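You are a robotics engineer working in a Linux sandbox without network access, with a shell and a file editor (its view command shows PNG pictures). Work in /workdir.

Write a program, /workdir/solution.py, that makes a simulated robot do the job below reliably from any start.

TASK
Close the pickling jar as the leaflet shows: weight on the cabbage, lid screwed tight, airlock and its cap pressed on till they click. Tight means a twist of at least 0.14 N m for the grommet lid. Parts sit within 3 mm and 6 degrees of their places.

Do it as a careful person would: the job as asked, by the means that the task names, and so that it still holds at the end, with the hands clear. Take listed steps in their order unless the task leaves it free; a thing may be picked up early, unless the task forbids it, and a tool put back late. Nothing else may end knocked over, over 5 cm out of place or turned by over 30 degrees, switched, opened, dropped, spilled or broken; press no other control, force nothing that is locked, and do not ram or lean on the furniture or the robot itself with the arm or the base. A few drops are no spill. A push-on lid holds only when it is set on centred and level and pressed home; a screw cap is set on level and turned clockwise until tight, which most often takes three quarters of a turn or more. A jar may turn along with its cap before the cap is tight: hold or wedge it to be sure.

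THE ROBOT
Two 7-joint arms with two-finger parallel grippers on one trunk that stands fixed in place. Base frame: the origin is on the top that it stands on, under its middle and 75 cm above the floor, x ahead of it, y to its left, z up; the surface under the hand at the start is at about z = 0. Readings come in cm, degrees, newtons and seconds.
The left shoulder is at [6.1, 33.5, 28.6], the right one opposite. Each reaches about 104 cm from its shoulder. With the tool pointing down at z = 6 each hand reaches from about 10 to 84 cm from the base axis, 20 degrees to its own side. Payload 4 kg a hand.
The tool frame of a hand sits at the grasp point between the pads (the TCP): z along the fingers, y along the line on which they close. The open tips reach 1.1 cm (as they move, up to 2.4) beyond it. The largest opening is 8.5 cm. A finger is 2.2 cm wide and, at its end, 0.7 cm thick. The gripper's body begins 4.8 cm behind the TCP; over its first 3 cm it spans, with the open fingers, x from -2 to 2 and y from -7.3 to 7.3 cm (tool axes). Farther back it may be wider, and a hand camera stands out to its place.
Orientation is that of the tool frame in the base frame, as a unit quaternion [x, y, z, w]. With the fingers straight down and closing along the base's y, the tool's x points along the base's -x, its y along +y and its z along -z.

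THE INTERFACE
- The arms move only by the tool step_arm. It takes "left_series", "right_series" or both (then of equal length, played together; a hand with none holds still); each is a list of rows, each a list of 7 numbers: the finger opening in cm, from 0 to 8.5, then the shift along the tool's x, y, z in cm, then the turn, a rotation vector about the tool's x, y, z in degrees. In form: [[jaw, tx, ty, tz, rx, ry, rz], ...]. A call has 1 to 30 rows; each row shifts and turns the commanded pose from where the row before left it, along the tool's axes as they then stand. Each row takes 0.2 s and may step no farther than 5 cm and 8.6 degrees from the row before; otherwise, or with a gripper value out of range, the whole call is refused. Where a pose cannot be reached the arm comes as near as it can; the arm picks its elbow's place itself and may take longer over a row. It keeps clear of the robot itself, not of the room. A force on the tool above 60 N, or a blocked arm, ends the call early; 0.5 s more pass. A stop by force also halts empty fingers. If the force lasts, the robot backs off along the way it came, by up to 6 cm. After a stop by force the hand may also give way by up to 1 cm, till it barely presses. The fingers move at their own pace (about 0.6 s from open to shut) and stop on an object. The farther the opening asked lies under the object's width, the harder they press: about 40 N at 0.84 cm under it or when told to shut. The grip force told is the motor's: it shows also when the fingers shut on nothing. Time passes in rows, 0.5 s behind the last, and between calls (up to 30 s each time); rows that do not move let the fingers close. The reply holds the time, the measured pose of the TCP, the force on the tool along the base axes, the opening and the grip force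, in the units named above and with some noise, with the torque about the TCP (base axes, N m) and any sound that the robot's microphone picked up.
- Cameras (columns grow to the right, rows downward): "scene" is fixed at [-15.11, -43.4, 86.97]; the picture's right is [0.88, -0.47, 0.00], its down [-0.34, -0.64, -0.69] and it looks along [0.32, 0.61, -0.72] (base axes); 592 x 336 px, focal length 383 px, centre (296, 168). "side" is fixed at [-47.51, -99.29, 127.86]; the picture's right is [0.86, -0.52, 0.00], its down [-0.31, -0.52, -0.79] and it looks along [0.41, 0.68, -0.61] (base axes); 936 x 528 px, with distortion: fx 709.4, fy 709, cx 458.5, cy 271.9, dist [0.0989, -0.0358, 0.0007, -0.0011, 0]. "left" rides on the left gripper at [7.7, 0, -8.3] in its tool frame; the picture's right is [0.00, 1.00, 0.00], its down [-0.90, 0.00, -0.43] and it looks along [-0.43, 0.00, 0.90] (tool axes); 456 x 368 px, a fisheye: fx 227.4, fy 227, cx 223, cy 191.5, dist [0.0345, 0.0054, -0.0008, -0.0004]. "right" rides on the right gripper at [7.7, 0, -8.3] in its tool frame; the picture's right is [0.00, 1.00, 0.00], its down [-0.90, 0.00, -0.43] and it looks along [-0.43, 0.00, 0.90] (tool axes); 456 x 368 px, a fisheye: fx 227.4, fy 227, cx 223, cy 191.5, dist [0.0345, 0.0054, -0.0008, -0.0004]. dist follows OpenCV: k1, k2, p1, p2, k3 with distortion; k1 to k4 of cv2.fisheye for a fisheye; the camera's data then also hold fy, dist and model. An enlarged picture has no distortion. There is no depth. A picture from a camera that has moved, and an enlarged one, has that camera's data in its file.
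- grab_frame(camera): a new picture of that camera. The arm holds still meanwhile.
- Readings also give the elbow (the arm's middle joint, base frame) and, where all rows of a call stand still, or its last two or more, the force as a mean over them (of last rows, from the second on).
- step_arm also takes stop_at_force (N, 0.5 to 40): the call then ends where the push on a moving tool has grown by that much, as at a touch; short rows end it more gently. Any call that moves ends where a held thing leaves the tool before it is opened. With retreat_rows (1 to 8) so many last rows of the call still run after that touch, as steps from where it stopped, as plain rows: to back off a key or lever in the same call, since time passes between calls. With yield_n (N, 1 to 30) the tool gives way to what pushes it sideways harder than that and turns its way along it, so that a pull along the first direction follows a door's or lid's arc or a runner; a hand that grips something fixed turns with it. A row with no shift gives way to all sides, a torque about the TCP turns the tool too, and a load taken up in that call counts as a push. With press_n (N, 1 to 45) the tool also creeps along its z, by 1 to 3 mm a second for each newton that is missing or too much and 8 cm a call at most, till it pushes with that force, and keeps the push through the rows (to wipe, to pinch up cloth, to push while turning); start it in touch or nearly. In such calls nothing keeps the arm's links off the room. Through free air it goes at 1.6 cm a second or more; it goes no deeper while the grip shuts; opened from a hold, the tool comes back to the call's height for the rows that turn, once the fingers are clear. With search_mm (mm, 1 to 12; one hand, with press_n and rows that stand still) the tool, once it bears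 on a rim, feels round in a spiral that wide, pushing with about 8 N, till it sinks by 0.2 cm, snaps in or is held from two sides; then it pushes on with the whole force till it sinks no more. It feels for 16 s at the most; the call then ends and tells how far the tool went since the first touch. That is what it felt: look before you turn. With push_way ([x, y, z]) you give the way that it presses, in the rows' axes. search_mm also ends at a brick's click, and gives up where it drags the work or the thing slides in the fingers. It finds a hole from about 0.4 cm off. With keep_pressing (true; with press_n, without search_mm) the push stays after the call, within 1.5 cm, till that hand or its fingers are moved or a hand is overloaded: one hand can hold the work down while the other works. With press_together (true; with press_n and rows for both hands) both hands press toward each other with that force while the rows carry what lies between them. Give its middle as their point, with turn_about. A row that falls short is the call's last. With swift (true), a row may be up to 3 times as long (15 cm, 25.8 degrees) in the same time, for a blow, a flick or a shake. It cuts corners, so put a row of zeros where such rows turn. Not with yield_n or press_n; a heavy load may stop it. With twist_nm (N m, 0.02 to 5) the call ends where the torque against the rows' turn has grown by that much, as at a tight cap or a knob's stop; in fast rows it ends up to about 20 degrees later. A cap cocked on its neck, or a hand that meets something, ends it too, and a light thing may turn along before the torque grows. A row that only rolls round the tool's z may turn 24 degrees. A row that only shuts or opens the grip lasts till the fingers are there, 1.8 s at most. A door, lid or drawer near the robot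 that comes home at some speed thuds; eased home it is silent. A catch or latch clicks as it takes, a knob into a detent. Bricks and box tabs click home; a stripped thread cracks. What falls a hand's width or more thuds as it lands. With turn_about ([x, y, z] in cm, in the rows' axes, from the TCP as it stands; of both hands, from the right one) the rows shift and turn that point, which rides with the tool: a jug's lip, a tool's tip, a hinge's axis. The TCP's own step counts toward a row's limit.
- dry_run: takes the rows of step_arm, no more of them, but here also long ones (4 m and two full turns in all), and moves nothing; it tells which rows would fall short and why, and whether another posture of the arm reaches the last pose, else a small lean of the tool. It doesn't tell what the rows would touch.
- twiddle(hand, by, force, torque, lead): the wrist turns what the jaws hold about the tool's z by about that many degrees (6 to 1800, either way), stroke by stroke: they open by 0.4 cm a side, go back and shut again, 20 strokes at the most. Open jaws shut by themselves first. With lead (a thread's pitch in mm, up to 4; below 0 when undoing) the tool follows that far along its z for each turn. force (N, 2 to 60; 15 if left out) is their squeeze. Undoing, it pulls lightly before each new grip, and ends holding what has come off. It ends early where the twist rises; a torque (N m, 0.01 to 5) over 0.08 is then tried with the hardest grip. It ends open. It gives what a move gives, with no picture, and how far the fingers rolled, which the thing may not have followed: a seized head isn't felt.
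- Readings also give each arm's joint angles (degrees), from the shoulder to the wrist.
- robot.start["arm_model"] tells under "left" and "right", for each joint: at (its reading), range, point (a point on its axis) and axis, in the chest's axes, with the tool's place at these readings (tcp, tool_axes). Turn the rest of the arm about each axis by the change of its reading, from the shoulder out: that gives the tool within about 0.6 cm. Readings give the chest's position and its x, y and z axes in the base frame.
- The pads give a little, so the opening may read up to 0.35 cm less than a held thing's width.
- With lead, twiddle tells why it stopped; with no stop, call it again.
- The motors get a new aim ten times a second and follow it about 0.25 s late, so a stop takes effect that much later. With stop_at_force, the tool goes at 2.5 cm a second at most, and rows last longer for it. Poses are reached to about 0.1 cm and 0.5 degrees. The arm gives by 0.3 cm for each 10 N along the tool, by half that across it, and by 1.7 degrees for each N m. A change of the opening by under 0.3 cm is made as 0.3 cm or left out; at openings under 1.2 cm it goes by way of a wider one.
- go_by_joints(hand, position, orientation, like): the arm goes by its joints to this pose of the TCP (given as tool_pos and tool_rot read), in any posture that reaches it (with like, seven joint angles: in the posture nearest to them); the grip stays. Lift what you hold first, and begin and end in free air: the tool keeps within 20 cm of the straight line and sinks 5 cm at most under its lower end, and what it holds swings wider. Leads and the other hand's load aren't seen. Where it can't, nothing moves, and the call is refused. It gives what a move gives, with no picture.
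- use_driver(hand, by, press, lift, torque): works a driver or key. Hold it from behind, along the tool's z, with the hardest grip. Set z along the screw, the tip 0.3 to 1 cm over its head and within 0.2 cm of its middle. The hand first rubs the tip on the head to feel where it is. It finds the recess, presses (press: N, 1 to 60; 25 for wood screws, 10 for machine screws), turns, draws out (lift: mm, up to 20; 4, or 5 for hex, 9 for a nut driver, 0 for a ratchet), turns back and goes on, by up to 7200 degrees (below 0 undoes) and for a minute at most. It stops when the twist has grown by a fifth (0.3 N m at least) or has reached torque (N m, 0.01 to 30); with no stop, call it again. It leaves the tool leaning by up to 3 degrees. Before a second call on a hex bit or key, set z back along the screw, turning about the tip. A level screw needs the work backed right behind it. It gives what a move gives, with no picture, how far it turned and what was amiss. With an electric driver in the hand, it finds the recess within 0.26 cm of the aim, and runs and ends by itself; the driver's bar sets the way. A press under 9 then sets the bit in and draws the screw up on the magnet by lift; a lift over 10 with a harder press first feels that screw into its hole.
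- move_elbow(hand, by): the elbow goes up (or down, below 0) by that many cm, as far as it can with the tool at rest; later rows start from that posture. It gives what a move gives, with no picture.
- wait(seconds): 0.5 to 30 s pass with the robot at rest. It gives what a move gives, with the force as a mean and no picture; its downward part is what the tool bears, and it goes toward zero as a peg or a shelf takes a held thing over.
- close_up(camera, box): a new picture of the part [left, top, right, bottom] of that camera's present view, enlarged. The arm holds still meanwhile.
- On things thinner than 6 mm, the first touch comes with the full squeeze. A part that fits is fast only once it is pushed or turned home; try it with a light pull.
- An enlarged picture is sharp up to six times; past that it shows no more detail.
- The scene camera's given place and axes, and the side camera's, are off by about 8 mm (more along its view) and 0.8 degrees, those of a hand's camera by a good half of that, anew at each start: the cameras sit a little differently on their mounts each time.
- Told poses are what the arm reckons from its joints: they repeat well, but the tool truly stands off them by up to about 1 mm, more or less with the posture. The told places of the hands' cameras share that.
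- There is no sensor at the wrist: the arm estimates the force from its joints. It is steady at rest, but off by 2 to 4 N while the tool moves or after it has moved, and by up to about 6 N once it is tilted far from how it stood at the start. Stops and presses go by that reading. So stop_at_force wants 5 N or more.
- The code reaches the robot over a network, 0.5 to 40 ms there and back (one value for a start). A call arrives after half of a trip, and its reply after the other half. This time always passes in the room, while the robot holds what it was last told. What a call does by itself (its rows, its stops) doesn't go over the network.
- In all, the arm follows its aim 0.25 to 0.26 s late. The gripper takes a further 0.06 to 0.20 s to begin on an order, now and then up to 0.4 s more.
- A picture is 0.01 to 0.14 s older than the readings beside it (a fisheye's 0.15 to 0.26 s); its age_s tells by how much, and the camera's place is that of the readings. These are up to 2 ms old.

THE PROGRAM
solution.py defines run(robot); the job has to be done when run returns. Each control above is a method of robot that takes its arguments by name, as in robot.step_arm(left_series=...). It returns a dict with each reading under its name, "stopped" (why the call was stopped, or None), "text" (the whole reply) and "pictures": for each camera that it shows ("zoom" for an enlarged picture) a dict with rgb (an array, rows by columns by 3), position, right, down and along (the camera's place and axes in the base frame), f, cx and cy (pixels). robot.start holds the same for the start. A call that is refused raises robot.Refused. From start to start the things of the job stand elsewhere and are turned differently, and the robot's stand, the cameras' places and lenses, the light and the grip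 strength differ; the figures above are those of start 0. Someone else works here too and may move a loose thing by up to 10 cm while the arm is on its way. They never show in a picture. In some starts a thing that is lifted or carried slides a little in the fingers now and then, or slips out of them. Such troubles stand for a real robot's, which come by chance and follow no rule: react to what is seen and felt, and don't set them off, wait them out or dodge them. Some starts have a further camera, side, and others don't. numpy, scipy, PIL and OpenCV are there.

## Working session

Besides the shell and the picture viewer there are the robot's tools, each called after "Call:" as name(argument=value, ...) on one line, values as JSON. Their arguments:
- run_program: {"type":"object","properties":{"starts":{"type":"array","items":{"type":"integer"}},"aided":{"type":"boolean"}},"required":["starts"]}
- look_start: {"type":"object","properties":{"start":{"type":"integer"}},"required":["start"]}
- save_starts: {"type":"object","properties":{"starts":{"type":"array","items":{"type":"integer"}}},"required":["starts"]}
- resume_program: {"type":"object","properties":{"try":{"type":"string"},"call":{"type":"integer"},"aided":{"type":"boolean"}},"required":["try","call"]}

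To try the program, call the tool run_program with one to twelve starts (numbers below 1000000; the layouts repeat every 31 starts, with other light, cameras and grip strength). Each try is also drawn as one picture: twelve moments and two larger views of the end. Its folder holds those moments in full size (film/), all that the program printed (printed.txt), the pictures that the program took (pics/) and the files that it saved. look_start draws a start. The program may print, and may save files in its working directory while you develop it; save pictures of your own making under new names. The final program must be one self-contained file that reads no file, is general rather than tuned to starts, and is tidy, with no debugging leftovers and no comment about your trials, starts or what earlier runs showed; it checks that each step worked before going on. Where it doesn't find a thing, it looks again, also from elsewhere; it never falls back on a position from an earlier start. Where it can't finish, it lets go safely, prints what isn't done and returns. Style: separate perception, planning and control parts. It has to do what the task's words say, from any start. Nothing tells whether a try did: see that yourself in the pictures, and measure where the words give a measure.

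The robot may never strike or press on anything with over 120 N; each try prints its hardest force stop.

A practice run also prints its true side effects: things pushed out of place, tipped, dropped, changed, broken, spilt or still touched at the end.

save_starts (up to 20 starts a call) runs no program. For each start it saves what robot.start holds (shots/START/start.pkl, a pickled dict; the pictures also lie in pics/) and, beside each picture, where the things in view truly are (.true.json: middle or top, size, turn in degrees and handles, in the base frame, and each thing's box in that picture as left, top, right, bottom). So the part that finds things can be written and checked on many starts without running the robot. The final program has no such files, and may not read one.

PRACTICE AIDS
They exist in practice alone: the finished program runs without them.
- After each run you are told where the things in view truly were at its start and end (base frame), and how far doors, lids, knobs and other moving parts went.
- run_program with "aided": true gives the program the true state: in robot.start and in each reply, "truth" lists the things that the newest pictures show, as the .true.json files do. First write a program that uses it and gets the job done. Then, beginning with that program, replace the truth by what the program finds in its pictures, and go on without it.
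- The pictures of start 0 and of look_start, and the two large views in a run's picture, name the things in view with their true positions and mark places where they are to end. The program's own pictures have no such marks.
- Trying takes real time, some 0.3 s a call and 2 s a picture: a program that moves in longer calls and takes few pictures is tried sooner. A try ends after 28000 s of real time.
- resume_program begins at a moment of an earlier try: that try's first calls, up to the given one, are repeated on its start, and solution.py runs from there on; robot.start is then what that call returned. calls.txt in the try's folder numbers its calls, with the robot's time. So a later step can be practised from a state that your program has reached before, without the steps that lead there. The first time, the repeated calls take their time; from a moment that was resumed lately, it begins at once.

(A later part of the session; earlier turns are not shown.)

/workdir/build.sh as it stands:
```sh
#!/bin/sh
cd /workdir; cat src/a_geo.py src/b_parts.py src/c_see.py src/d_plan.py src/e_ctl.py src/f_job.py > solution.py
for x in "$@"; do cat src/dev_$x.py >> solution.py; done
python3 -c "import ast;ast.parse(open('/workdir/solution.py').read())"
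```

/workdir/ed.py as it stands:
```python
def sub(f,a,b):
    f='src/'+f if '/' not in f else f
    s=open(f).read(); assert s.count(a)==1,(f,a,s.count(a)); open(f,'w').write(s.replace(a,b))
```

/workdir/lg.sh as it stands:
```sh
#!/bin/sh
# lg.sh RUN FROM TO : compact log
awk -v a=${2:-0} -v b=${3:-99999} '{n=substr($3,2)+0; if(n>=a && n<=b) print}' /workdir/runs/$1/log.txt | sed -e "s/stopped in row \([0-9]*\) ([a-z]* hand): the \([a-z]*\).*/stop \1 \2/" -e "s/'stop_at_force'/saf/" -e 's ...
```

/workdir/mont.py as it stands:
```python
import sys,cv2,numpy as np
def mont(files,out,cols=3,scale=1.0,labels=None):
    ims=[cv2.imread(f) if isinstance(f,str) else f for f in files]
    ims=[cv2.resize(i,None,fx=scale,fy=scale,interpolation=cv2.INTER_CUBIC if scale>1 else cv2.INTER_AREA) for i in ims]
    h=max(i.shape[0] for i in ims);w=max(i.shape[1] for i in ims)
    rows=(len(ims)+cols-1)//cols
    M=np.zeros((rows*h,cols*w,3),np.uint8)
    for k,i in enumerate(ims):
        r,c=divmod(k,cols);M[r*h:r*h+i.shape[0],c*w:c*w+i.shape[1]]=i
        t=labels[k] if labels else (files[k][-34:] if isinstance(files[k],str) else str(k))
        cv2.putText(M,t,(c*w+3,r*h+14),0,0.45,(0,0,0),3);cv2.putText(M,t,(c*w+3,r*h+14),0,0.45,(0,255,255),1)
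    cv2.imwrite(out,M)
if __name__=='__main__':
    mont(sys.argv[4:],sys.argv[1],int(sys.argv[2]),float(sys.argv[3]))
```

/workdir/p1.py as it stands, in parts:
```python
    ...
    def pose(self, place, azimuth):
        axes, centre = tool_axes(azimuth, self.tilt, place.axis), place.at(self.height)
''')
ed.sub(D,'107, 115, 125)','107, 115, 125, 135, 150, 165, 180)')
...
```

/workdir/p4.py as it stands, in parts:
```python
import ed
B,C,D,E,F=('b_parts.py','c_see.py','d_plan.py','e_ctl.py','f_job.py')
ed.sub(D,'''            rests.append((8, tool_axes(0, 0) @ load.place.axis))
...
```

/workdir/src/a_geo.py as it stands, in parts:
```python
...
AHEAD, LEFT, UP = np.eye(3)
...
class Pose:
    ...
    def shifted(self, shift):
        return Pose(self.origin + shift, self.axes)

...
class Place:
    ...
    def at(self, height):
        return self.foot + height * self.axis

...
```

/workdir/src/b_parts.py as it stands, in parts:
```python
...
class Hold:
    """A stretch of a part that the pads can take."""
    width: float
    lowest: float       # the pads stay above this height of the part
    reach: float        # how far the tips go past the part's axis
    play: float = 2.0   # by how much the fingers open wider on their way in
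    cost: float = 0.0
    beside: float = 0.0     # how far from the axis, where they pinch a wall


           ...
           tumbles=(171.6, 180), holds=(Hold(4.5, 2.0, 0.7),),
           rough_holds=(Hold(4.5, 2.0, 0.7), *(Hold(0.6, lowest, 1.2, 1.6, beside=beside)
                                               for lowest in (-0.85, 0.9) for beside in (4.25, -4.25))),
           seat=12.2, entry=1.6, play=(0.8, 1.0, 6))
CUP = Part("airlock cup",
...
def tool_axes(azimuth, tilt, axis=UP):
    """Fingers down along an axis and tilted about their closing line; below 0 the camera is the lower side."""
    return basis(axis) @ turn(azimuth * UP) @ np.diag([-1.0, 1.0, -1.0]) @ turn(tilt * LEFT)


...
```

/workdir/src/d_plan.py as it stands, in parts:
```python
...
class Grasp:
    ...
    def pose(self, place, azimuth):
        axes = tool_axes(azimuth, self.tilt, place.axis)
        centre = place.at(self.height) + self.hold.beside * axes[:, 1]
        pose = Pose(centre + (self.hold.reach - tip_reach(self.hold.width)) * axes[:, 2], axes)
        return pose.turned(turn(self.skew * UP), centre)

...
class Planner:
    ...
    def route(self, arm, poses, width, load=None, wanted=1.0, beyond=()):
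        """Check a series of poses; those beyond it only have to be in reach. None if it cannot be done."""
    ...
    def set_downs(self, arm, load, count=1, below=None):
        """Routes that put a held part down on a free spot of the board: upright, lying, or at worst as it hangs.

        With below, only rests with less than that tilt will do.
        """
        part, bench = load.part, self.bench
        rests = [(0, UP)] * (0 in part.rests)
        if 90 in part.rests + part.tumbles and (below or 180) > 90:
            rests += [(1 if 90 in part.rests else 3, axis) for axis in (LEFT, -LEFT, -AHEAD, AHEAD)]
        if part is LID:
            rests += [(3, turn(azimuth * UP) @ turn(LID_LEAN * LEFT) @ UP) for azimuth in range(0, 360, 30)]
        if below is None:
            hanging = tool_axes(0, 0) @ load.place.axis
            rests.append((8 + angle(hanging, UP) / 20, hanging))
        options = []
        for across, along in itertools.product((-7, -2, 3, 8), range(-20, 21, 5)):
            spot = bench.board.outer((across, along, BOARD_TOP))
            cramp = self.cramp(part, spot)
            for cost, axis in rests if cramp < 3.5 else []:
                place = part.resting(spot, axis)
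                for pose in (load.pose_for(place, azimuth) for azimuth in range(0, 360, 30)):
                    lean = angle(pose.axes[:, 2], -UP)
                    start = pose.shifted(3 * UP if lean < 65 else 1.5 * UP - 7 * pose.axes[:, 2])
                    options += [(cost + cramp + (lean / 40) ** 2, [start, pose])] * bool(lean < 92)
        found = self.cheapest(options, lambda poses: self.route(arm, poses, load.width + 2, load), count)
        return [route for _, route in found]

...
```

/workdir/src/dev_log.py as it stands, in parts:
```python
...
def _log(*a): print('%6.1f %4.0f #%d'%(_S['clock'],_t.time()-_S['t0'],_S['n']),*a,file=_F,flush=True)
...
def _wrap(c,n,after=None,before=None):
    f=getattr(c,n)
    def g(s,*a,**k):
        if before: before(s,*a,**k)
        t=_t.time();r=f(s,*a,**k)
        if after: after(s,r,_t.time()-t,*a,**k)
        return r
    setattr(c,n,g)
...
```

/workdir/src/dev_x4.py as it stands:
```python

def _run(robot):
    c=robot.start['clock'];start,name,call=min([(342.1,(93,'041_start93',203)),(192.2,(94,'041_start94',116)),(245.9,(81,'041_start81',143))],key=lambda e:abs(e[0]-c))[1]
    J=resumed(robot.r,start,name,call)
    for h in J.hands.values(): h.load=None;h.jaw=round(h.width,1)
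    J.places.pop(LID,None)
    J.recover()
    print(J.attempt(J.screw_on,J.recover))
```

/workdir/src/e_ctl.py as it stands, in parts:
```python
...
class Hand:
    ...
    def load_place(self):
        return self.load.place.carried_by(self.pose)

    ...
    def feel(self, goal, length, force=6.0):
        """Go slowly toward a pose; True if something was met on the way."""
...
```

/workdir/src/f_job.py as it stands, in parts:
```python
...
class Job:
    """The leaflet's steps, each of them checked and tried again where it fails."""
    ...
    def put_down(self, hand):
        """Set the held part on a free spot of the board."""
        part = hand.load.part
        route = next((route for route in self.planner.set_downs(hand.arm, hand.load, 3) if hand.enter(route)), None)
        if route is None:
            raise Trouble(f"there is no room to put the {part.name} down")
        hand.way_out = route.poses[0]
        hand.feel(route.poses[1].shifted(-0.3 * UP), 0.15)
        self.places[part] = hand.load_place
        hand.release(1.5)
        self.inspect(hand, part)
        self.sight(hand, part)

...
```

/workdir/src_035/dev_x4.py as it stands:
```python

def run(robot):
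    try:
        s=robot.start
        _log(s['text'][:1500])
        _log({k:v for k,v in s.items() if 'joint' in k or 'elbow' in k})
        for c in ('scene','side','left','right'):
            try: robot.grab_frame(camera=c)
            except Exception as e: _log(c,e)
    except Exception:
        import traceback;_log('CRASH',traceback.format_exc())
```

Call:
resume_program(try="041_start93", call=203, aided=true)

```text
start 93: the program ran to its end; ended at 1035 s after 254 calls; force stops 0; side effects: pk lid was dropped, not set down; pk weight was dropped, not set down; picture: runs/043_start93/film.png
truly, at the start (base frame, cm): pickling jar middle [22.0, 2.0, 7.8], turned -90.0 degrees; pickle weight middle [35.1, 20.9, 2.9], turned 92.0 degrees; float bell middle [12.7, 4.8, 3.7], turned -115.0 degrees; grommet lid middle [23.8, 18.2, 2.9], turned -10.0 degrees; airlock cup middle [12.6, 16.4, 2.8], turned -85.0 degrees; vent cap middle [22.2, -21.1, 2.1], turned 43.0 degrees; nutcracker lever middle [40.8, 60.0, 19.6], turned to -95.0 degrees (shut -95.0, open 0.0); pastry dough middle [57.1, 44.0, 3.3]; masa ball middle [50.1, 29.9, 3.3]; pastry board middle [57.0, 40.0, 0.8], turned 180.0 degrees; pickling leaflet middle [50.5, 3.0, 13.3], turned -90.0 degrees; scrap cup middle [55.0, 59.5, 3.0], turned 180.0 degrees; butter churn crank middle [72.0, 63.1, 23.7], turned to -0.0 degrees (shut 0.0, open 360.0); masa ball middle [59.1, 28.9, 3.3]; nutcracker middle [28.5, 60.0, 3.4], turned -90.0 degrees; walnut middle [48.8, 68.9, 1.9], turned 1.0 degrees
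truly, at the end (base frame, cm): pickling jar middle [22.1, 2.2, 7.8], turned -93.0 degrees; pickle weight middle [22.1, 2.1, 12.1], turned -82.0 degrees; float bell middle [12.7, 4.8, 3.7], turned -115.0 degrees; grommet lid middle [22.1, 2.2, 15.1], turned -27.0 degrees; airlock cup middle [12.6, 16.4, 2.9], turned -178.0 degrees; vent cap middle [22.2, -21.1, 2.1], turned 43.0 degrees; pickling board middle [25.5, 3.0, 2.1], turned -90.0 degrees; cherry stoner plunger middle [27.0, 79.0, 18.7], slid to -0.0 (shut 0.0, open 3.4); pickling leaflet middle [50.6, 3.0, 13.3], turned -90.0 degrees; nutcracker lever middle [40.8, 60.0, 19.6], turned to -95.0 degrees (shut -95.0, open 0.0); bean jug middle [47.0, -27.1, 4.3], turned -90.0 degrees
truly, parts that move: nutcracker lever turns from -95 (shut) to 0 (open) degrees: -95 at the start, -95 to -95 on the way, -95 at the end; butter churn crank turns from 0 (shut) to 360 (open) degrees: -0 at the start, -0 to -0 on the way, -0 at the end; cherry stoner plunger slides from 0 (shut) to 34 (open) mm: -0 at the start, -0 to -0 on the way, -0 at the end
Trouble: the lid is not quite where it was seen
Trouble: the lid is not quite where it was seen
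True
```

```bash
cd /workdir; ./lg.sh 043_start93 0 150 180 | grep -v "move err" | head -70
```

```text
 350.4 382 #6 fit see lid q0.94 s0.81 [32.23 1.14 4.81] t175.6 err [ 0.05 -0.25 0.11] true tilt 180 r [55, 15, -4, 68, 1, 97, 120]
 350.4 384 #7 fit see airlock cup q1.00 s0.79 [12.24 20.54 2.86] t90.2 err [ 0.02 -0.24 -0.06] true tilt 90 r [55, 15, -4, 68, 1, 97, 120]
 350.4 386 #8 fit see float bell q1.00 s0.76 [12.71 4.51 1.1 ] t0.1 err [ 0.01 -0.29 0. ] true tilt 0 r [55, 15, -4, 68, 1, 97, 120]
 350.4 388 #9 fit see vent cap q1.00 s0.96 [ 22.22 -21.46 1.1 ] t0.0 err [ 0.02 -0.36 0. ] true tilt 0 r [55, 15, -4, 68, 1, 97, 120]
 350.4 388 #9 STEP screw_on
 350.4 390 #9 pickups lid deliveries 2s []
 350.4 409 #9 pickups lid turn over 19s [('right', 0.6, 125, 0, 23.1)]
 375.2 427 #10 viewpoint lid 0.5s None
 381.2 435 #15 fit see lid q1.00 s0.80 [32.23 1.3 4.81] t176.8 err [ 0.03 -0.21 0.11] true tilt 180 r [49, 28, -3, 101, 3, 52, 126]
 394.3 447 #21 step 13 {saf: 6.0} [35.38, 4.36, 5.87] F [1.0, 1.4, 3.3] T -0.02 w 2.15 
 395.6 449 #22 grip right lid 0.45 [35.38 4.4 5.92]
 407.9 472 #27 swing with load True
 407.9 472 #28 REFUSED go_by_joints it found no way there; nothing moved
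 414.0 483 #29 swing with load True
 414.0 483 #30 REFUSED go_by_joints it found no way there; nothing moved
 414.0 483 #31 REFUSED go_by_joints it found no way there; nothing moved
 414.0 483 #31 swing with load False
 414.0 483 #31 swing with load False
 414.0 483 #31 swing with load False
 414.0 483 #31 enter failed [33.49 13.85 9.74]
 425.4 502 #34 step 22 {saf: 6.0} [29.98, -8.04, 7.07] F [-1.4, 0.6, 3.8] T 0.18 w 0.45 
 441.0 521 #42 fit see lid q0.98 s0.86 [ 25.67 -12.24 4.8 ] t176.6 err [-0.08 -0.24 0.1 ] true tilt 180 r [39, 9, -5, 126, 1, 45, 0]
 441.0 524 #42 pickups lid deliveries 3s []
 441.0 549 #42 pickups lid turn over 25s [('right', 0.6, 125, 0, 20.5), ('right', 0.6, 125, 0, 20.9), ('right', 0.6, 125, 0, 21.0)]
 478.5 582 #49 fit see lid q0.91 s0.77 [ 25.71 -12.2 4.71] t179.7 err [-0.09 -0.1 0.01] true tilt 180 r [0, 34, 1, 119, -39, 71, -21]
 484.5 589 #52 step 13 {saf: 6.0} [23.08, -15.62, 5.94] F [-1.9, 1.6, 2.7] T 0.03 w 2.27 
 485.8 591 #53 grip right lid 0.33 [ 23.08 -15.63 5.95]
 503.1 625 #57 swing with load True
 503.1 625 #58 REFUSED go_by_joints it found no way there; nothing moved
 509.2 637 #59 swing with load True
 509.2 638 #60 REFUSED go_by_joints it found no way there; nothing moved
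 509.2 638 #61 REFUSED go_by_joints it found no way there; nothing moved
 509.2 638 #61 swing with load False
 509.2 638 #61 swing with load False
 509.2 638 #61 swing with load False
 509.2 638 #61 enter failed [33.49 13.85 9.74]
 520.9 661 #64 step 23 {saf: 6.0} [30.1, -7.93, 7.14] F [-1.7, 1.2, 5.4] T 0.04 w 0.33 
 536.9 678 #72 fit see lid q0.93 s0.67 [ 26.12 -12.33 4.76] t167.7 err [ 0.2 -0.1 0.1] true tilt 180 r [42, 9, -2, 126, 0, 45, 1]
 536.9 682 #72 pickups lid deliveries 4s []
 536.9 715 #72 pickups lid turn over 33s [('right', 0.6, 125, 0, 20.6), ('right', 0.6, 125, 0, 21.0), ('right', 0.6, 125, 0, 21.1)]
 576.0 749 #79 fit see lid q1.00 s0.87 [ 26.26 -12.19 4.73] t179.4 err [-0.05 0.02 0.03] true tilt 180 r [5, 31, 0, 119, -34, 69, -12]
 576.0 749 #79 TROUBLE the lid is not quite where it was seen
 578.4 755 #80 pickups lid deliveries 3s []
 578.4 782 #80 pickups lid turn over 27s [('right', 0.6, 125, 0, 20.8), ('right', 0.6, 125, 0, 22.3)]
 578.4 782 #80 viewpoint lid 0.1s None
 613.6 815 #85 fit see lid q1.00 s0.87 [ 26.19 -12.31 4.81] t177.3 err [-0.02 -0.1 0.11] true tilt 180 r [43, 10, -3, 130, 1, 41, -2]
 625.8 827 #91 step 12 {saf: 6.0} [23.54, -15.87, 6.0] F [-2.1, 1.3, 1.4] T 0.0 w 2.2 
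 627.3 830 #92 grip right lid 0.45 [ 23.53 -15.87 5.98]
 645.2 862 #98 step 30 {saf: 6.0} [33.14, 17.59, 7.61] F [-0.7, -1.8, 3.4] T -0.11 w 0.45 
 650.1 872 #99 step 22 {saf: 6.0} [32.83, 20.13, 6.57] F [-1.3, -2.5, 4.0] T -0.04 w 0.45 ['stop 22 force
 651.6 876 #100 step 5 {saf: 6.0} [32.97, 20.35, 6.55] F [-0.4, -1.3, 6.3] T -0.13 w 0.45 ['stop 5 force
 653.0 879 #101 step 4 {saf: 6.0} [33.03, 20.5, 6.46] F [1.2, -3.0, 10.4] T -0.04 w 0.45 
 670.0 907 #109 fit see lid q0.15 s0.12 [27.17 23.9 1.1 ] t0.0 err [-1.03 -3.2 0. ] true tilt 180 r [67, 44, -1, 66, 1, 71, -158]
 670.0 911 #111 fit see lid q1.00 s0.92 [28.25 26.89 4.69] t180.0 err [ 0.05 -0.21 -0.01] true tilt 180 r [67, 44, -1, 66, 1, 71, -158]
 670.0 913 #111 pickups lid deliveries 3s []
 670.0 930 #111 pickups lid turn over 17s [('right', 0.6, 125, 0, 20.6), ('right', 0.6, 125, 0, 20.7), ('right', 0.6, 125, 0, 21.4)]
 700.0 959 #118 fit see lid q1.00 s0.91 [28.26 26.93 4.7 ] t179.6 err [ 0.06 -0.16 0. ] true tilt 180 r [39, 47, -7, 94, -71, 52, -50]
 706.2 965 #121 step 13 {saf: 6.0} [25.05, 24.05, 6.03] F [-1.8, 0.1, 2.9] T -0.21 w 2.27 
 707.5 968 #122 grip right lid 0.4 [25.05 23.93 6.01]
 725.3 1003 #128 step 30 {saf: 6.0} [33.28, 17.6, 7.75] F [0.4, -0.6, 2.4] T 0.08 w 0.4 
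 730.2 1013 #129 step 22 {saf: 6.0} [33.2, 20.36, 6.48] F [-0.5, -1.3, 7.3] T -0.17 w 0.45 
 747.9 1038 #137 fit see lid q0.85 s0.53 [31.14 22.82 4.75] t166.6 err [-0.08 -0.27 0.1 ] true tilt 180 r [68, 43, -1, 64, 0, 72, -24]
 747.9 1042 #137 pickups lid deliveries 5s []
 747.9 1064 #137 pickups lid turn over 21s []
 747.9 1070 #137 pickups lid set_downs 6s [('right', 0.6, 180, 0, 25.1), ('right', 0.6, -180, 0, 25.1), ('right', 0.6, -180, 0, 25.2)]
 787.2 1107 #144 fit see lid q1.00 s0.82 [31.58 23.17 4.8 ] t177.7 err [ 0.02 -0.27 0.1 ] true tilt 180 r [72, 33, 0, 102, 11, 33, -32]
 787.2 1107 #144 TROUBLE the lid is not quite where it was seen
 790.1 1113 #145 pickups lid deliveries 3s []
 790.1 1143 #145 pickups lid turn over 30s [('right', 0.6, 125, 0, 22.4), ('right', 0.6, 125, 0, 22.6), ('right', 0.6, 125, 0, 22.8)]
 826.8 1179 #150 fit see lid q1.00 s0.88 [31.59 23.18 4.71] t179.5 err [ 0.11 -0.22 0.01] true tilt 180 r [95, 46, 4, 91, 65, 57, 53]
```

```bash
cd /workdir; ./lg.sh 043_start93 151 200 180 | grep -v "move err" | head -30; grep "see lid\|calib" runs/041_start93/log.txt | head -16 | cut -c1-150; ls runs/043_start93/film
```

```text
 832.7 1185 #153 step 13 {saf: 6.0} [31.34, 18.79, 6.02] F [2.1, -1.2, 2.8] T 0.46 w 2.27 
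 833.9 1187 #154 grip right lid 0.35 [31.33 18.78 6. ]
 839.8 1201 #158 REFUSED go_by_joints it found no way there; nothing moved
 845.6 1211 #159 swing with load True
 851.3 1221 #160 swing with load True
 851.3 1221 #160 swing with load True
 860.6 1236 #163 step 30 {saf: 6.0} [26.75, 17.15, 6.45] F [1.7, -2.9, 4.9] T 0.57 w 0.35 
 866.0 1244 #164 step 24 {saf: 6.0} [29.58, 17.19, 4.8] F [0.0, -2.9, 7.1] T 0.54 w 0.35 
 887.0 1271 #172 fit see lid q0.22 s0.15 [33.6 13.54 1.1 ] t0.1 err [4.8 1.04 0. ] true tilt 0 r [60, 38, -3, 78, 2, 65, 72]
 887.0 1273 #174 fit see lid q1.00 s0.78 [28.79 12.26 1.1 ] t0.1 err [-0.01 -0.24 0. ] true tilt 0 r [60, 38, -3, 78, 2, 65, 72]
 887.0 1274 #174 pickups lid deliveries 1s [('right', 4.5, 0, 0, -0.5), ('right', 4.5, 0, 0, -0.5), ('right', 4.5, -5, 0, -0.3)]
 901.7 1288 #181 fit see lid q0.99 s0.80 [28.77 12.29 1.09] t0.0 err [-0.03 -0.2 -0.01] true tilt 0 r [62, 38, -1, 89, 1, 54, -44]
 906.7 1293 #184 step 12 {saf: 6.0} [28.72, 12.42, 5.31] F [-1.5, 0.1, 2.9] T 0.08 w 6.53 
 908.0 1295 #185 grip right lid 4.6 [28.71 12.43 5.31]
 910.8 1301 #189 fit held lid q1.00 s0.76 [28.72 12.23 7.05] t0.5 err [-0.07 -0.17 -0.05] true tilt 0 r [63, 38, -1, 90, 1, 52, -44]
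 916.3 1312 #194 fit see jar q0.88 s0.55 [22.04 1.89 1.13] t0.2 err [ 0.03 -0.13 0.03] true tilt 0 r [81, 28, 13, 92, -7, 59, -106]
 919.8 1319 #198 fit held lid q1.00 s0.80 [22.09 1.91 16.36] t0.4 err [-0.01 -0.08 -0.04] true tilt 0 offjar [0.1 0. ] r [76, 17, 14, 106, -4, 57, -101]
 919.8 1321 #199 fit see jar q0.85 s0.67 [22.03 1.8 1.13] t0.3 err [ 0.06 -0.21 0.03] true tilt 0 r [76, 17, 14, 106, -4, 57, -101]
  12.5   15 #10    fit see lid q1.00 s0.83 [23.93 18.4   0.75] t0.0 err [ 0.13  0.2  -0.35] true tilt 0 r [55, 16, -5, 68, 1, 97, 120]
  33.2   37 #20    fit see lid q1.00 s0.89 [23.45 17.85  0.72] t0.2 err [-0.35 -0.35 -0.38] true tilt 0 r [73, 42, 2, 76, -1, 61, -135]
  43.0   46 #26    fit see lid q1.00 s0.83 [23.93 17.57  0.71] t0.3 err [ 0.14 -0.62 -0.39] true tilt 0 r [69, 36, -1, 61, -3, 88, -44]
  53.2   55 #32    fit see lid q1.00 s0.85 [24.18 18.17  0.76] t0.3 err [ 0.38 -0.02 -0.34] true tilt 0 r [68, 39, -2, 83, 1, 58, 46]
  62.9   64 #38    fit see lid q1.00 s0.91 [23.86 18.42  0.77] t0.1 err [ 0.05  0.22 -0.33] true tilt 0 r [62, 39, -2, 67, -13, 80, 115]
  70.0   71 #44    fit see lid q1.00 s0.81 [24.07 18.38  0.76] t0.2 err [ 0.26  0.18 -0.34] true tilt 0 r [78, 40, 0, 78, 22, 66, 73]
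  70.0   71 #44   calib [-0.36  0.21 -0.29  0.2  -0.08 -0.13] [0.02 0.02 0.01 0.04 0.03]
  77.0   81 #50    fit see lid q0.99 s0.81 [23.79 17.87  1.1 ] t0.0 err [-0.01 -0.33 -0.  ] true tilt 0 r [56, 15, -4, 68, 1, 97, 120]
 199.5  218 #115    fit see lid q1.00 s0.82 [24.18 17.5   0.41] t0.1 err [ 0.38 -0.7  -0.69] true tilt 0 l [31, 19, -10, 120, 4, 41, 132]
 209.8  227 #121    fit see lid q0.99 s0.85 [24.62 18.58  0.48] t0.1 err [ 0.82  0.38 -0.62] true tilt 0 l [48, 4, -6, 107, 10, 87, 28]
 219.0  235 #127    fit see lid q1.00 s0.85 [23.51 18.74  0.35] t0.1 err [-0.29  0.54 -0.75] true tilt 0 l [35, 9, -4, 137, 2, 34, -45]
 230.1  245 #133    fit see lid q1.00 s0.91 [23.19 18.02  0.31] t0.2 err [-0.6  -0.18 -0.79] true tilt 0 l [41, 5, -10, 119, 10, 69, -151]
 240.5  254 #139    fit see lid q1.00 s0.83 [23.   18.13  0.7 ] t0.2 err [-0.8  -0.07 -0.4 ] true tilt 0 l [14, 16, 14, 130, -34, 63, -26]
 240.5  254 #139   calib [ 0.53 -0.03 -0.74 -0.25  0.29  0.24] [0.02 0.04 0.04 0.02 0.03]
 329.4  355 #193    fit see lid q1.00 s0.88 [23.81 18.04  1.09] t0.1 err [ 0.01 -0.16 -0.01] true tilt 0 r [70, 38, -2, 86, 2, 56, -33]
 350.1  384 #209    fit see lid q0.62 s0.40 [32.66  0.92  1.1 ] t0.0 err [ 0.56 -0.58  0.  ] true tilt 180 r [55, 15, -5, 68, 1, 97, 120]
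00_0s.png
01_50s.png
02_74s.png
03_116s.png
04_146s.png
05_219s.png
06_274s.png
07_396s.png
08_533s.png
09_780s.png
10_915s.png
11_1035s.png
```

View /workdir/runs/043_start93/film.png

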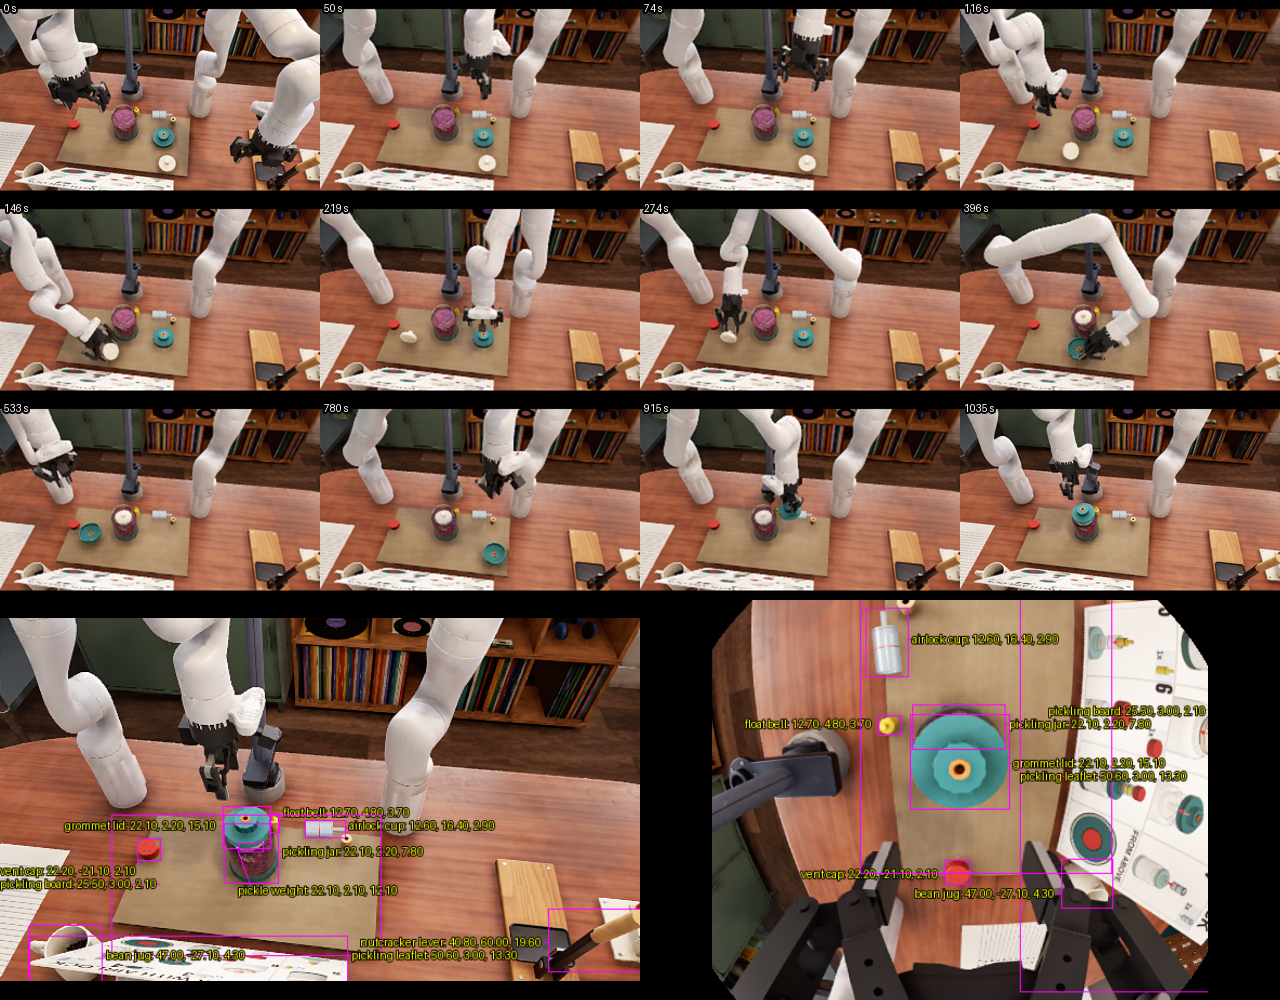

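```bash
cd /workdir; python3 - <<'E'
import ed
ed.sub('d_plan.py','''                    start = pose.shifted(3 * UP if lean < 65 else 1.5 * UP - 7 * pose.axes[:, 2])
                    options += [(cost + cramp + (lean / 40) ** 2, [start, pose])] * bool(lean < 92)''','''                    way_out = pose.shifted(3 * UP if lean < 62 else -7 * pose.axes[:, 2])
                    options += [(cost + cramp + (lean / 40) ** 2, [pose.shifted(3 * UP), pose, way_out])] * bool(lean < 92)''')
ed.sub('f_job.py','''        hand.way_out = route.poses[0]
        hand.feel(route.poses[1].shifted(-0.3 * UP), 0.15)''','''        _, pose, hand.way_out = route.poses
        hand.feel(pose.shifted(-0.3 * UP), 0.15)''')
E
cat >> src/dev_x4.py <<'E'
def _peek(s,tag):
    a=s.robot.grab_frame(camera=s.side);_log('PEEK',tag,[(t['centre'],t.get('tilt')) for t in a.get('truth',[]) if 'lid' in t['name']],s.load and s.load_place.tilt)
    cv2.imwrite('peek%03d.jpg'%_S['n'],a['pictures'][s.side]['rgb'][...,::-1])
_wrap(Hand,'release',lambda s,r,t,*a:_peek(s,'after') if s.width<3 else 0,lambda s,*a:_peek(s,'before') if s.width<1 else 0)
Job.tighten_lid=lambda s:0
E
./build.sh log res x4
```

```text
(no output)
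```

Call:
resume_program(try="041_start94", call=116, aided=true)

```text
start 94: the program ran to its end; ended at 1517 s after 441 calls; force stops 0; side effects: none; picture: runs/044_start94/film.png
truly, at the start (base frame, cm): pickling jar middle [26.7, -32.1, 7.8], turned -89.0 degrees; pickle weight middle [30.1, -45.1, 2.9], turned -103.0 degrees; float bell middle [22.6, -51.1, 3.7], turned 92.0 degrees; grommet lid middle [29.8, -19.1, 2.9], turned -131.0 degrees; airlock cup middle [19.2, -18.3, 2.8], turned -179.0 degrees; vent cap middle [29.0, -54.1, 2.1], turned -34.0 degrees; masa ball middle [55.1, -5.1, 3.3]; masa ball middle [64.1, -6.1, 3.3]; pastry dough middle [62.0, 9.0, 3.3]; pastry board middle [62.0, 5.0, 0.8], turned 180.0 degrees; nutcracker lever middle [45.8, 25.0, 19.6], turned to -95.0 degrees (shut -95.0, open 0.0); pickling leaflet middle [55.7, -32.4, 13.3], turned -89.0 degrees; bean jug middle [52.0, -62.1, 4.3], turned -90.0 degrees; rolling pin middle [79.0, 6.0, 2.8], turned -90.0 degrees; pickling board middle [30.2, -31.0, 2.1], turned -89.0 degrees; butter churn crank middle [77.0, 28.1, 23.7], turned to -0.0 degrees (shut 0.0, open 360.0)
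truly, at the end (base frame, cm): pickling jar middle [26.7, -32.1, 7.8], turned -89.0 degrees; pickle weight middle [26.8, -32.1, 12.1], turned -93.0 degrees; float bell middle [22.6, -51.1, 3.7], turned 92.0 degrees; grommet lid middle [38.0, -50.7, 2.9], turned 162.0 degrees; airlock cup middle [19.2, -18.3, 2.8], turned -179.0 degrees; vent cap middle [29.0, -54.1, 2.1], turned -34.0 degrees; pickling board middle [30.2, -31.0, 2.1], turned -89.0 degrees; bean jug middle [52.0, -62.1, 4.3], turned -90.0 degrees; cherry stoner plunger middle [32.0, 44.0, 18.7], slid to -0.0 (shut 0.0, open 3.4); pickling leaflet middle [55.7, -32.4, 13.3], turned -89.0 degrees
truly, parts that move: nutcracker lever turns from -95 (shut) to 0 (open) degrees: -95 at the start, -95 to -95 on the way, -95 at the end; butter churn crank turns from 0 (shut) to 360 (open) degrees: -0 at the start, -0 to -0 on the way, -0 at the end; cherry stoner plunger slides from 0 (shut) to 34 (open) mm: -0 at the start, -0 to -0 on the way, -0 at the end
Trouble: the lid is not quite where it was seen
Trouble: the lid is not quite where it was seen
Trouble: the lid is not quite where it was seen
Trouble: the fingers did not close on the lid
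Trouble: the lid is not quite where it was seen
Trouble: the lid is not quite where it was seen
Trouble: the lid is not quite where it was seen
Trouble: the lid is not quite where it was seen
Trouble: the lid is not quite where it was seen
Trouble: the lid is not quite where it was seen
Trouble: the lid is not quite where it was seen
Trouble: the lid is not quite where it was seen
False
```

Call:
resume_program(try="041_start81", call=143, aided=true)

```text
start 81: the program ran to its end; ended at 1037 s after 367 calls; force stops 0; side effects: pk weight was dropped, not set down; pk lid was dropped, not set down; picture: runs/045_start81/film.png
truly, at the start (base frame, cm): pickling jar middle [22.0, -38.0, 7.8], turned -90.0 degrees; pickle weight middle [33.5, -48.1, 2.9], turned -107.0 degrees; float bell middle [20.3, -58.5, 3.7], turned -97.0 degrees; grommet lid middle [28.1, -22.1, 2.9], turned 95.0 degrees; airlock cup middle [24.8, -13.4, 2.8], turned 176.0 degrees; vent cap middle [21.4, -51.1, 2.1], turned 61.0 degrees; nutcracker lever middle [40.8, 20.0, 19.6], turned to -95.0 degrees (shut -95.0, open 0.0); pickling leaflet middle [50.5, -37.0, 13.3], turned -90.0 degrees; masa ball middle [50.1, -10.1, 3.3]; pastry dough middle [57.0, 4.0, 3.3]; bean jug middle [47.0, -67.1, 4.3], turned -90.0 degrees; butter churn crank middle [72.0, 23.1, 23.7], turned to -0.0 degrees (shut 0.0, open 360.0); masa ball middle [59.1, -11.1, 3.3]; pastry board middle [57.0, 0.0, 0.8], turned 180.0 degrees; pickling board middle [25.5, -37.0, 2.1], turned -90.0 degrees; scrap cup middle [55.0, 19.5, 3.0], turned 180.0 degrees
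truly, at the end (base frame, cm): pickling jar middle [22.0, -38.0, 7.8], turned -90.0 degrees; pickle weight middle [21.9, -38.0, 12.1], turned -33.0 degrees; float bell middle [16.6, -60.8, 3.7], turned -157.0 degrees; grommet lid middle [22.0, -38.0, 15.7], turned -111.0 degrees; airlock cup middle [24.8, -13.4, 2.8], turned 176.0 degrees; vent cap middle [21.3, -50.8, 2.1], turned 63.0 degrees; pickling board middle [25.5, -37.0, 2.1], turned -90.0 degrees; pickling leaflet middle [50.5, -37.0, 13.3], turned -90.0 degrees; bean jug middle [47.0, -67.1, 4.3], turned -90.0 degrees; cherry stoner plunger middle [27.0, 39.0, 18.7], slid to -0.0 (shut 0.0, open 3.4)
truly, parts that move: nutcracker lever turns from -95 (shut) to 0 (open) degrees: -95 at the start, -95 to -95 on the way, -95 at the end; butter churn crank turns from 0 (shut) to 360 (open) degrees: -0 at the start, -0 to -0 on the way, -0 at the end; cherry stoner plunger slides from 0 (shut) to 34 (open) mm: -0 at the start, -0 to -0 on the way, -0 at the end
Trouble: the lid is no longer in the fingers
Trouble: the lid is no longer in the fingers
Trouble: the lid is no longer in the fingers
Trouble: the lid is no longer in the fingers
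True
```

```bash
cd /workdir; for r in 044_start94 045_start81; do echo == $r; ./lg.sh $r 0 400 150 | grep "PEEK\|TROUBLE\|pickups\|grip\|enter f\|see lid\|CRASH" | sed 's/ [rl] \[.*//' | head -34; done
```

```text
== 044_start94
 202.3 187 #6 fit see lid q1.00 s0.80 [ 14.22 -27.95 3.71] t174.7 err [ 0.05 -0.05 0.12] true tilt 178
 202.3 196 #10 pickups lid deliveries 2s []
 202.3 203 #10 pickups lid turn over 7s []
 202.3 212 #10 pickups lid set_downs 8s [('right', 0.6, -125, 0, 29.0), ('right', 0.6, -125, 0, 29.9)]
 239.2 255 #18 fit see lid q0.99 s0.88 [ 14.37 -27.94 3.59] t179.8 err [ 0.06 0.05 -0.01] true tilt 180
 239.2 255 #18 TROUBLE the lid is not quite where it was seen
 242.1 259 #19 pickups lid deliveries 2s []
 242.1 266 #19 pickups lid turn over 7s []
 242.1 273 #19 pickups lid set_downs 7s [('right', 0.6, -125, 0, 28.4), ('right', 0.6, -125, 0, 28.5), ('right', 0.6, -125, 0, 28.6)]
 262.6 290 #24 fit see lid q1.00 s0.93 [ 14.31 -27.94 3.59] t179.9 err [ 0.01 0.06 -0.01] true tilt 180
 269.6 297 #28 grip right lid 0.4 [ 17.99 -25.48 5.07]
 304.4 358 #48 PEEK before [([32.2, -10.9, 4.5], 130)] 125.11283358166858
 305.6 360 #50 PEEK after [([34.4, -10.8, 2.9], 180)] None
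 320.2 374 #57 fit see lid q0.32 s0.22 [31.64 -9.81 5.82] t125.3 err [-1.29 1.01 1.88] true tilt 180
 320.2 376 #58 fit see lid q0.99 s0.69 [ 34.32 -11.09 2.68] t15.2 err [0.17 0.11 1.52] true tilt 180
 320.2 377 #58 pickups lid deliveries 1s [('right', 4.5, 10, 0, 1.7), ('right', 4.5, 5, 0, 2.1), ('right', 4.5, -10, 0, 2.3)]
 330.7 387 #65 fit see lid q1.00 s0.90 [ 34.45 -10.92 4.81] t177.3 err [ 0.08 -0.04 0.11] true tilt 180
 330.7 387 #65 TROUBLE the lid is not quite where it was seen
 333.1 392 #66 pickups lid deliveries 3s []
 333.1 415 #66 pickups lid turn over 23s []
 333.1 421 #66 pickups lid set_downs 6s [('right', 0.6, 180, 0, 23.5), ('right', 0.6, 180, 0, 24.2), ('right', 0.6, 180, 0, 24.2)]
 370.0 449 #72 fit see lid q1.00 s0.87 [ 34.45 -10.93 4.8 ] t177.1 err [ 0.08 -0.04 0.1 ] true tilt 180
 376.8 455 #76 grip right lid 0.44 [ 36.59 -14.74 6.21]
 386.8 475 #82 PEEK before [([32.4, -10.9, 3.0], 177)] 179.88544799277224
 388.4 478 #84 PEEK after [([32.3, -11.0, 2.9], 180)] None
 402.2 492 #91 fit see lid q0.97 s0.80 [ 32.24 -10.87 4.78] t174.6 err [ 0.05 -0.01 0.09] true tilt 180
 402.2 495 #91 pickups lid deliveries 3s []
 402.2 516 #91 pickups lid turn over 22s []
 402.2 522 #91 pickups lid set_downs 5s [('right', 0.6, -180, 0, 24.0), ('right', 0.6, 180, 0, 24.1), ('right', 0.6, 180, 0, 24.4)]
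 444.4 558 #98 fit see lid q1.00 s0.95 [ 32.35 -11.03 4.71] t179.9 err [ 0.05 -0.03 0.01] true tilt 180
 444.4 558 #98 TROUBLE the lid is not quite where it was seen
 447.4 563 #99 pickups lid deliveries 3s []
 447.4 586 #99 pickups lid turn over 23s []
 447.4 591 #99 pickups lid set_downs 5s [('right', 0.6, 180, 0, 22.2), ('right', 0.6, -180, 0, 22.3), ('right', 0.6, -180, 0, 22.4)]
== 045_start81
 258.7 237 #6 fit see lid q1.00 s0.89 [ 9.05 -42.86 3.67] t167.7 err [-0.17 -0.16 -0.18] true tilt 165
 258.7 249 #12 pickups lid deliveries 1s []
 258.7 256 #12 pickups lid turn over 7s []
 258.7 264 #12 pickups lid set_downs 7s [('right', 0.6, -125, 0, 28.7), ('right', 0.6, -125, 0, 29.0), ('right', 0.6, 125, 0, 29.5)]
 286.7 283 #18 fit see lid q1.00 s0.88 [ 9.18 -42.7 3.68] t167.9 err [-0.04 0.02 -0.18] true tilt 165
 294.3 290 #22 grip right lid 0.32 [ 8.33 -47.06 4.94]
 306.5 310 #29 PEEK before [([33.8, -57.1, 4.8], 122)] 124.65622635423998
 307.8 313 #31 PEEK after [([36.2, -57.6, 2.9], 180)] None
 326.2 331 #38 fit see lid q1.00 s0.88 [ 36.15 -57.66 4.82] t178.8 err [-0.04 -0.02 0.12] true tilt 180
 326.2 333 #38 pickups lid deliveries 2s []
 326.2 345 #38 pickups lid turn over 12s [('right', 0.6, 125, 0, 22.3), ('right', 0.6, 125, 0, 22.4), ('right', 0.6, 125, 0, 22.7)]
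 354.7 369 #45 fit see lid q0.96 s0.80 [ 36.13 -57.64 4.79] t179.0 err [-0.05 -0.06 0.09] true tilt 180
 361.7 377 #49 grip right lid 0.32 [ 37.29 -61.69 6.29]
 363.7 381 #51 TROUBLE the lid is no longer in the fingers
 374.4 397 #57 fit see lid q1.00 s0.95 [ 34.11 -56.13 4.7 ] t179.9 err [ 0.01 -0.13 0. ] true tilt 180
 374.4 415 #63 pickups lid deliveries 2s []
 374.4 431 #63 pickups lid turn over 15s [('right', 0.6, 125, 0, 22.2), ('right', 0.6, 125, 0, 22.4), ('right', 0.6, 125, 0, 22.4)]
 410.3 459 #69 fit see lid q0.95 s0.84 [ 34.12 -56.06 4.72] t179.6 err [ 0.03 -0.06 0.02] true tilt 180
 417.3 467 #73 grip right lid 0.36 [ 35.27 -60.22 6.11]
 443.2 515 #83 enter failed [ 36.67 -37.94 9.48]
 459.4 547 #93 PEEK before [([28.5, -57.4, 5.9], 60)] 54.48119522340175
 460.5 549 #95 PEEK after [([28.9, -56.8, 5.6], 46)] None
 482.7 571 #102 fit see lid q1.00 s0.90 [ 29.04 -58.39 4.71] t179.9 err [-0.07 -0.1 0.01] true tilt 180
 482.7 573 #102 pickups lid deliveries 2s []
 482.7 584 #102 pickups lid turn over 12s [('right', 0.6, 125, 0, 22.2), ('right', 0.6, 125, 0, 22.3), ('right', 0.6, 125, 0, 22.5)]
 510.9 607 #109 fit see lid q0.98 s0.88 [ 29.02 -58.38 4.79] t179.4 err [-0.06 -0.07 0.09] true tilt 180
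 517.8 614 #113 grip right lid 0.43 [ 29.47 -62.7 6.14]
 544.2 654 #123 enter failed [ 36.67 -37.94 9.48]
 560.4 685 #133 PEEK before [([28.6, -57.6, 5.9], 61)] 54.894528562769764
 561.5 688 #135 PEEK after [([28.9, -56.7, 5.7], 49)] None
 579.0 709 #142 fit see lid q0.10 s0.07 [ 28.6 -57.11 1.1 ] t0.0 err [ 1.3 5.09 -0. ] true tilt 180
 579.0 712 #144 fit see lid q1.00 s0.90 [ 27.24 -62.19 4.79] t178.2 err [-0.1 -0.02 0.09] true tilt 180
 579.0 714 #144 pickups lid deliveries 2s []
 579.0 725 #144 pickups lid turn over 12s [('right', 0.6, 125, 0, 22.0), ('right', 0.6, 125, 0, 22.1), ('right', 0.6, 125, 0, 22.4)]
```

```bash
cd /workdir; ./lg.sh 045_start81 144 400 150 | grep "PEEK\|TROUBLE\|grip\|enter f\|CRASH" | sed 's/ [rl] \[.*//' | head -24; ./lg.sh 045_start81 86 102 150; python3 mont.py v/m.png 4 0.7 runs/045_start81/peek093.jpg runs/045_start81/peek095.jpg runs/045_start81/peek133.jpg runs/045_start81/peek135.jpg
```

```text
 615.4 754 #155 grip right lid 0.32 [ 27.73 -66.58 6.09]
 617.5 757 #157 TROUBLE the lid is no longer in the fingers
 665.5 831 #179 grip right lid 0.36 [ 27.43 -60.4 6.13]
 691.2 876 #189 enter failed [ 36.67 -37.94 9.48]
 705.8 897 #198 PEEK before [([28.5, -56.9, 5.9], 52)] 55.19377527910482
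 707.0 899 #200 PEEK after [([28.5, -56.3, 5.5], 45)] None
 761.9 967 #222 grip right lid 0.52 [ 26.23 -58.88 6.39]
 762.6 968 #223 TROUBLE the lid is no longer in the fingers
 810.0 1028 #246 grip right lid 0.41 [ 24.28 -60.71 6.24]
 836.5 1060 #257 enter failed [ 36.67 -37.94 9.48]
 851.3 1079 #266 PEEK before [([28.4, -57.8, 5.8], 58)] 54.967209298954444
 853.3 1082 #268 PEEK after [([28.3, -56.9, 5.5], 45)] None
 904.8 1142 #286 grip right lid 0.43 [ 31.88 -61.32 6.16]
 911.8 1154 #290 TROUBLE the lid is no longer in the fingers
 964.0 1220 #312 grip right lid 0.41 [ 30.2 -62.32 4.95]
 980.1 1245 #320 PEEK before [([33.5, -52.3, 5.8], 54)] 54.7123679716878
 982.1 1250 #322 PEEK after [([32.6, -52.4, 5.4], 41)] None
1012.1 1282 #342 grip right lid 4.52 [ 30.13 -53.44 5.46]
 445.3 519 #86 swing with load True
 447.2 523 #87 swing with load True
 447.2 523 #87 swing with load True
 450.3 528 #88 swing with load True
 450.3 528 #88 swing with load True
 453.0 533 #90 move err [ 0.08 0.09 -0.05]
 458.0 542 #91 step 22 {saf: 6.0} [33.52, -55.03, 6.63] F [1.4, 1.7, 1.8] T -0.19 w 0.32 ['stop 22 force
 459.4 546 #92 step 4 {saf: 6.0} [33.41, -55.11, 6.58] F [1.7, 1.8, 1.7] T -0.25 w 0.32 ['stop 4 force
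 459.4 547 #93 PEEK before [([28.5, -57.4, 5.9], 60)] 54.48119522340175
 460.5 549 #95 PEEK after [([28.9, -56.8, 5.6], 46)] None
 482.7 571 #102 fit see lid q1.00 s0.90 [ 29.04 -58.39 4.71] t179.9 err [-0.07 -0.1 0.01] true tilt 180 r [-48, 12, 3, 117, 0, 51, 96]
 482.7 573 #102 pickups lid deliveries 2s []
 482.7 584 #102 pickups lid turn over 12s [('right', 0.6, 125, 0, 22.2), ('right', 0.6, 125, 0, 22.3), ('right', 0.6, 125, 0, 22.5)]
```

View /workdir/v/m.png

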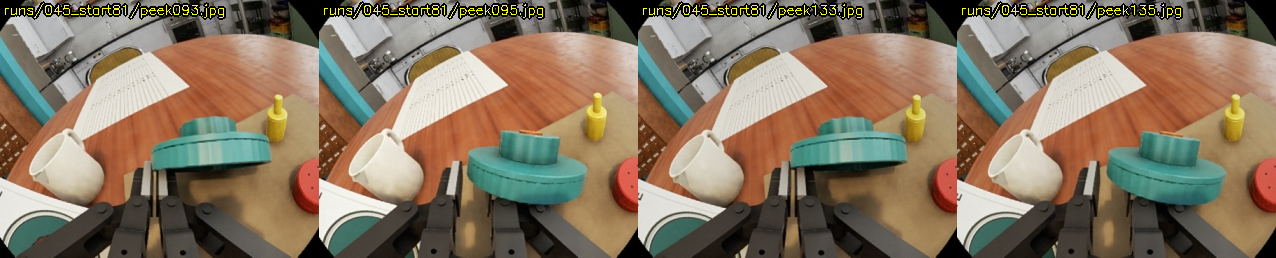

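```bash
cd /workdir; cp -r src src_pinch; python3 - <<'E'
import ed
ed.sub('b_parts.py','''           rough_holds=(Hold(4.5, 2.0, 0.7), *(Hold(0.6, lowest, 1.2, 1.6, beside=beside)
                                               for lowest in (-0.85, 0.9) for beside in (4.25, -4.25))),
''','''           rough_holds=(Hold(4.5, 2.0, 0.7), Hold(7.9, 0.3, -3.39, 0.6)),
''')
ed.sub('b_parts.py','''    beside: float = 0.0     # how far from the axis, where they pinch a wall
''','')
ed.sub('d_plan.py','''        axes = tool_axes(azimuth, self.tilt, place.axis)
        centre = place.at(self.height) + self.hold.beside * axes[:, 1]
''','''        axes, centre = tool_axes(azimuth, self.tilt, place.axis), place.at(self.height)
''')
E
(timeout 500 python3 t20.py lid 180 12 19 > v/a.txt 2>&1 &  timeout 500 python3 t20.py lid 171.6 7 14 > v/b.txt 2>&1; wait); cat v/a.txt v/b.txt
```

```text
12 [ 30.2 -31. ] [ 31. -19.]  open r w7.9 l0.3 t-125 c22.0 ->55 JAR r t45 c3.3 21s
13 [30  8] [35. -2.]  open l w7.9 l0.3 t-125 c23.7 ->55 JAR r t55 c3.1 21s
14 [25.5  3. ] [28. 17.]  open r w7.9 l0.3 t-125 c26.7 ->125 open r w7.9 l0.3 t-107 c11.8 ->55 JAR r t45 c4.7 46s
15 [ 25.6 -10.6] [ 28. -26.]  RAKE 3 RAKE 0 FAIL 32s
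16 [ 25.5 -37. ] [ 31. -59.]  open r w7.9 l0.3 t-125 c16.8 ->55 JAR r t35 c3.7 14s
17 [ 30.2 -31. ] [ 39. -31.]  open r w7.9 l0.3 t-125 c21.8 ->55 JAR r t55 c3.8 13s
18 [30  8] [37. -7.]  open l w7.9 l0.3 t-125 c22.1 ->55 JAR r t55 c3.7 19s
7 [ 25.6 -10.6] [ 35. -31.]  open l w7.9 l0.3 t-125 c27.9 ->125 open r w7.9 l0.3 t107 c13.8 ->55 JAR r t45 c3.5 34s
8 [ 30.2 -31. ] [ 35. -43.]  RAKE 3 open r w7.9 l0.3 t-125 c21.0 ->55 JAR r t35 c3.4 27s
9 [ 25.5 -37. ] [ 32. -31.]  open r w7.9 l0.3 t125 c16.8 ->55 JAR r t45 c3.7 13s
10 [ 30.2 -31. ] [ 28. -16.]  RAKE 3 RAKE 0 FAIL 51s
11 [25.5  3. ] [34.  4.]  RAKE 3 RAKE 3 RAKE 3 open r w7.9 l0.3 t-125 c25.4 ->125 FAIL 99s
12 [ 30.2 -31. ] [ 31. -19.]  open r w7.9 l0.3 t125 c20.6 ->55 JAR r t45 c3.6 23s
13 [30  8] [35. -2.]  open l w7.9 l0.3 t-125 c24.7 ->55 JAR r t55 c3.1 26s
```

```bash
cd /workdir; sed -i "s/if s.width<3 else 0/if s.width>7.5 else 0/; s/if s.width<1 else 0/if s.width>7 else 0/" src/dev_x4.py; echo 'ATTEMPTS=4' >> src/dev_x4.py; ./build.sh log res x4
```

```text
(no output)
```

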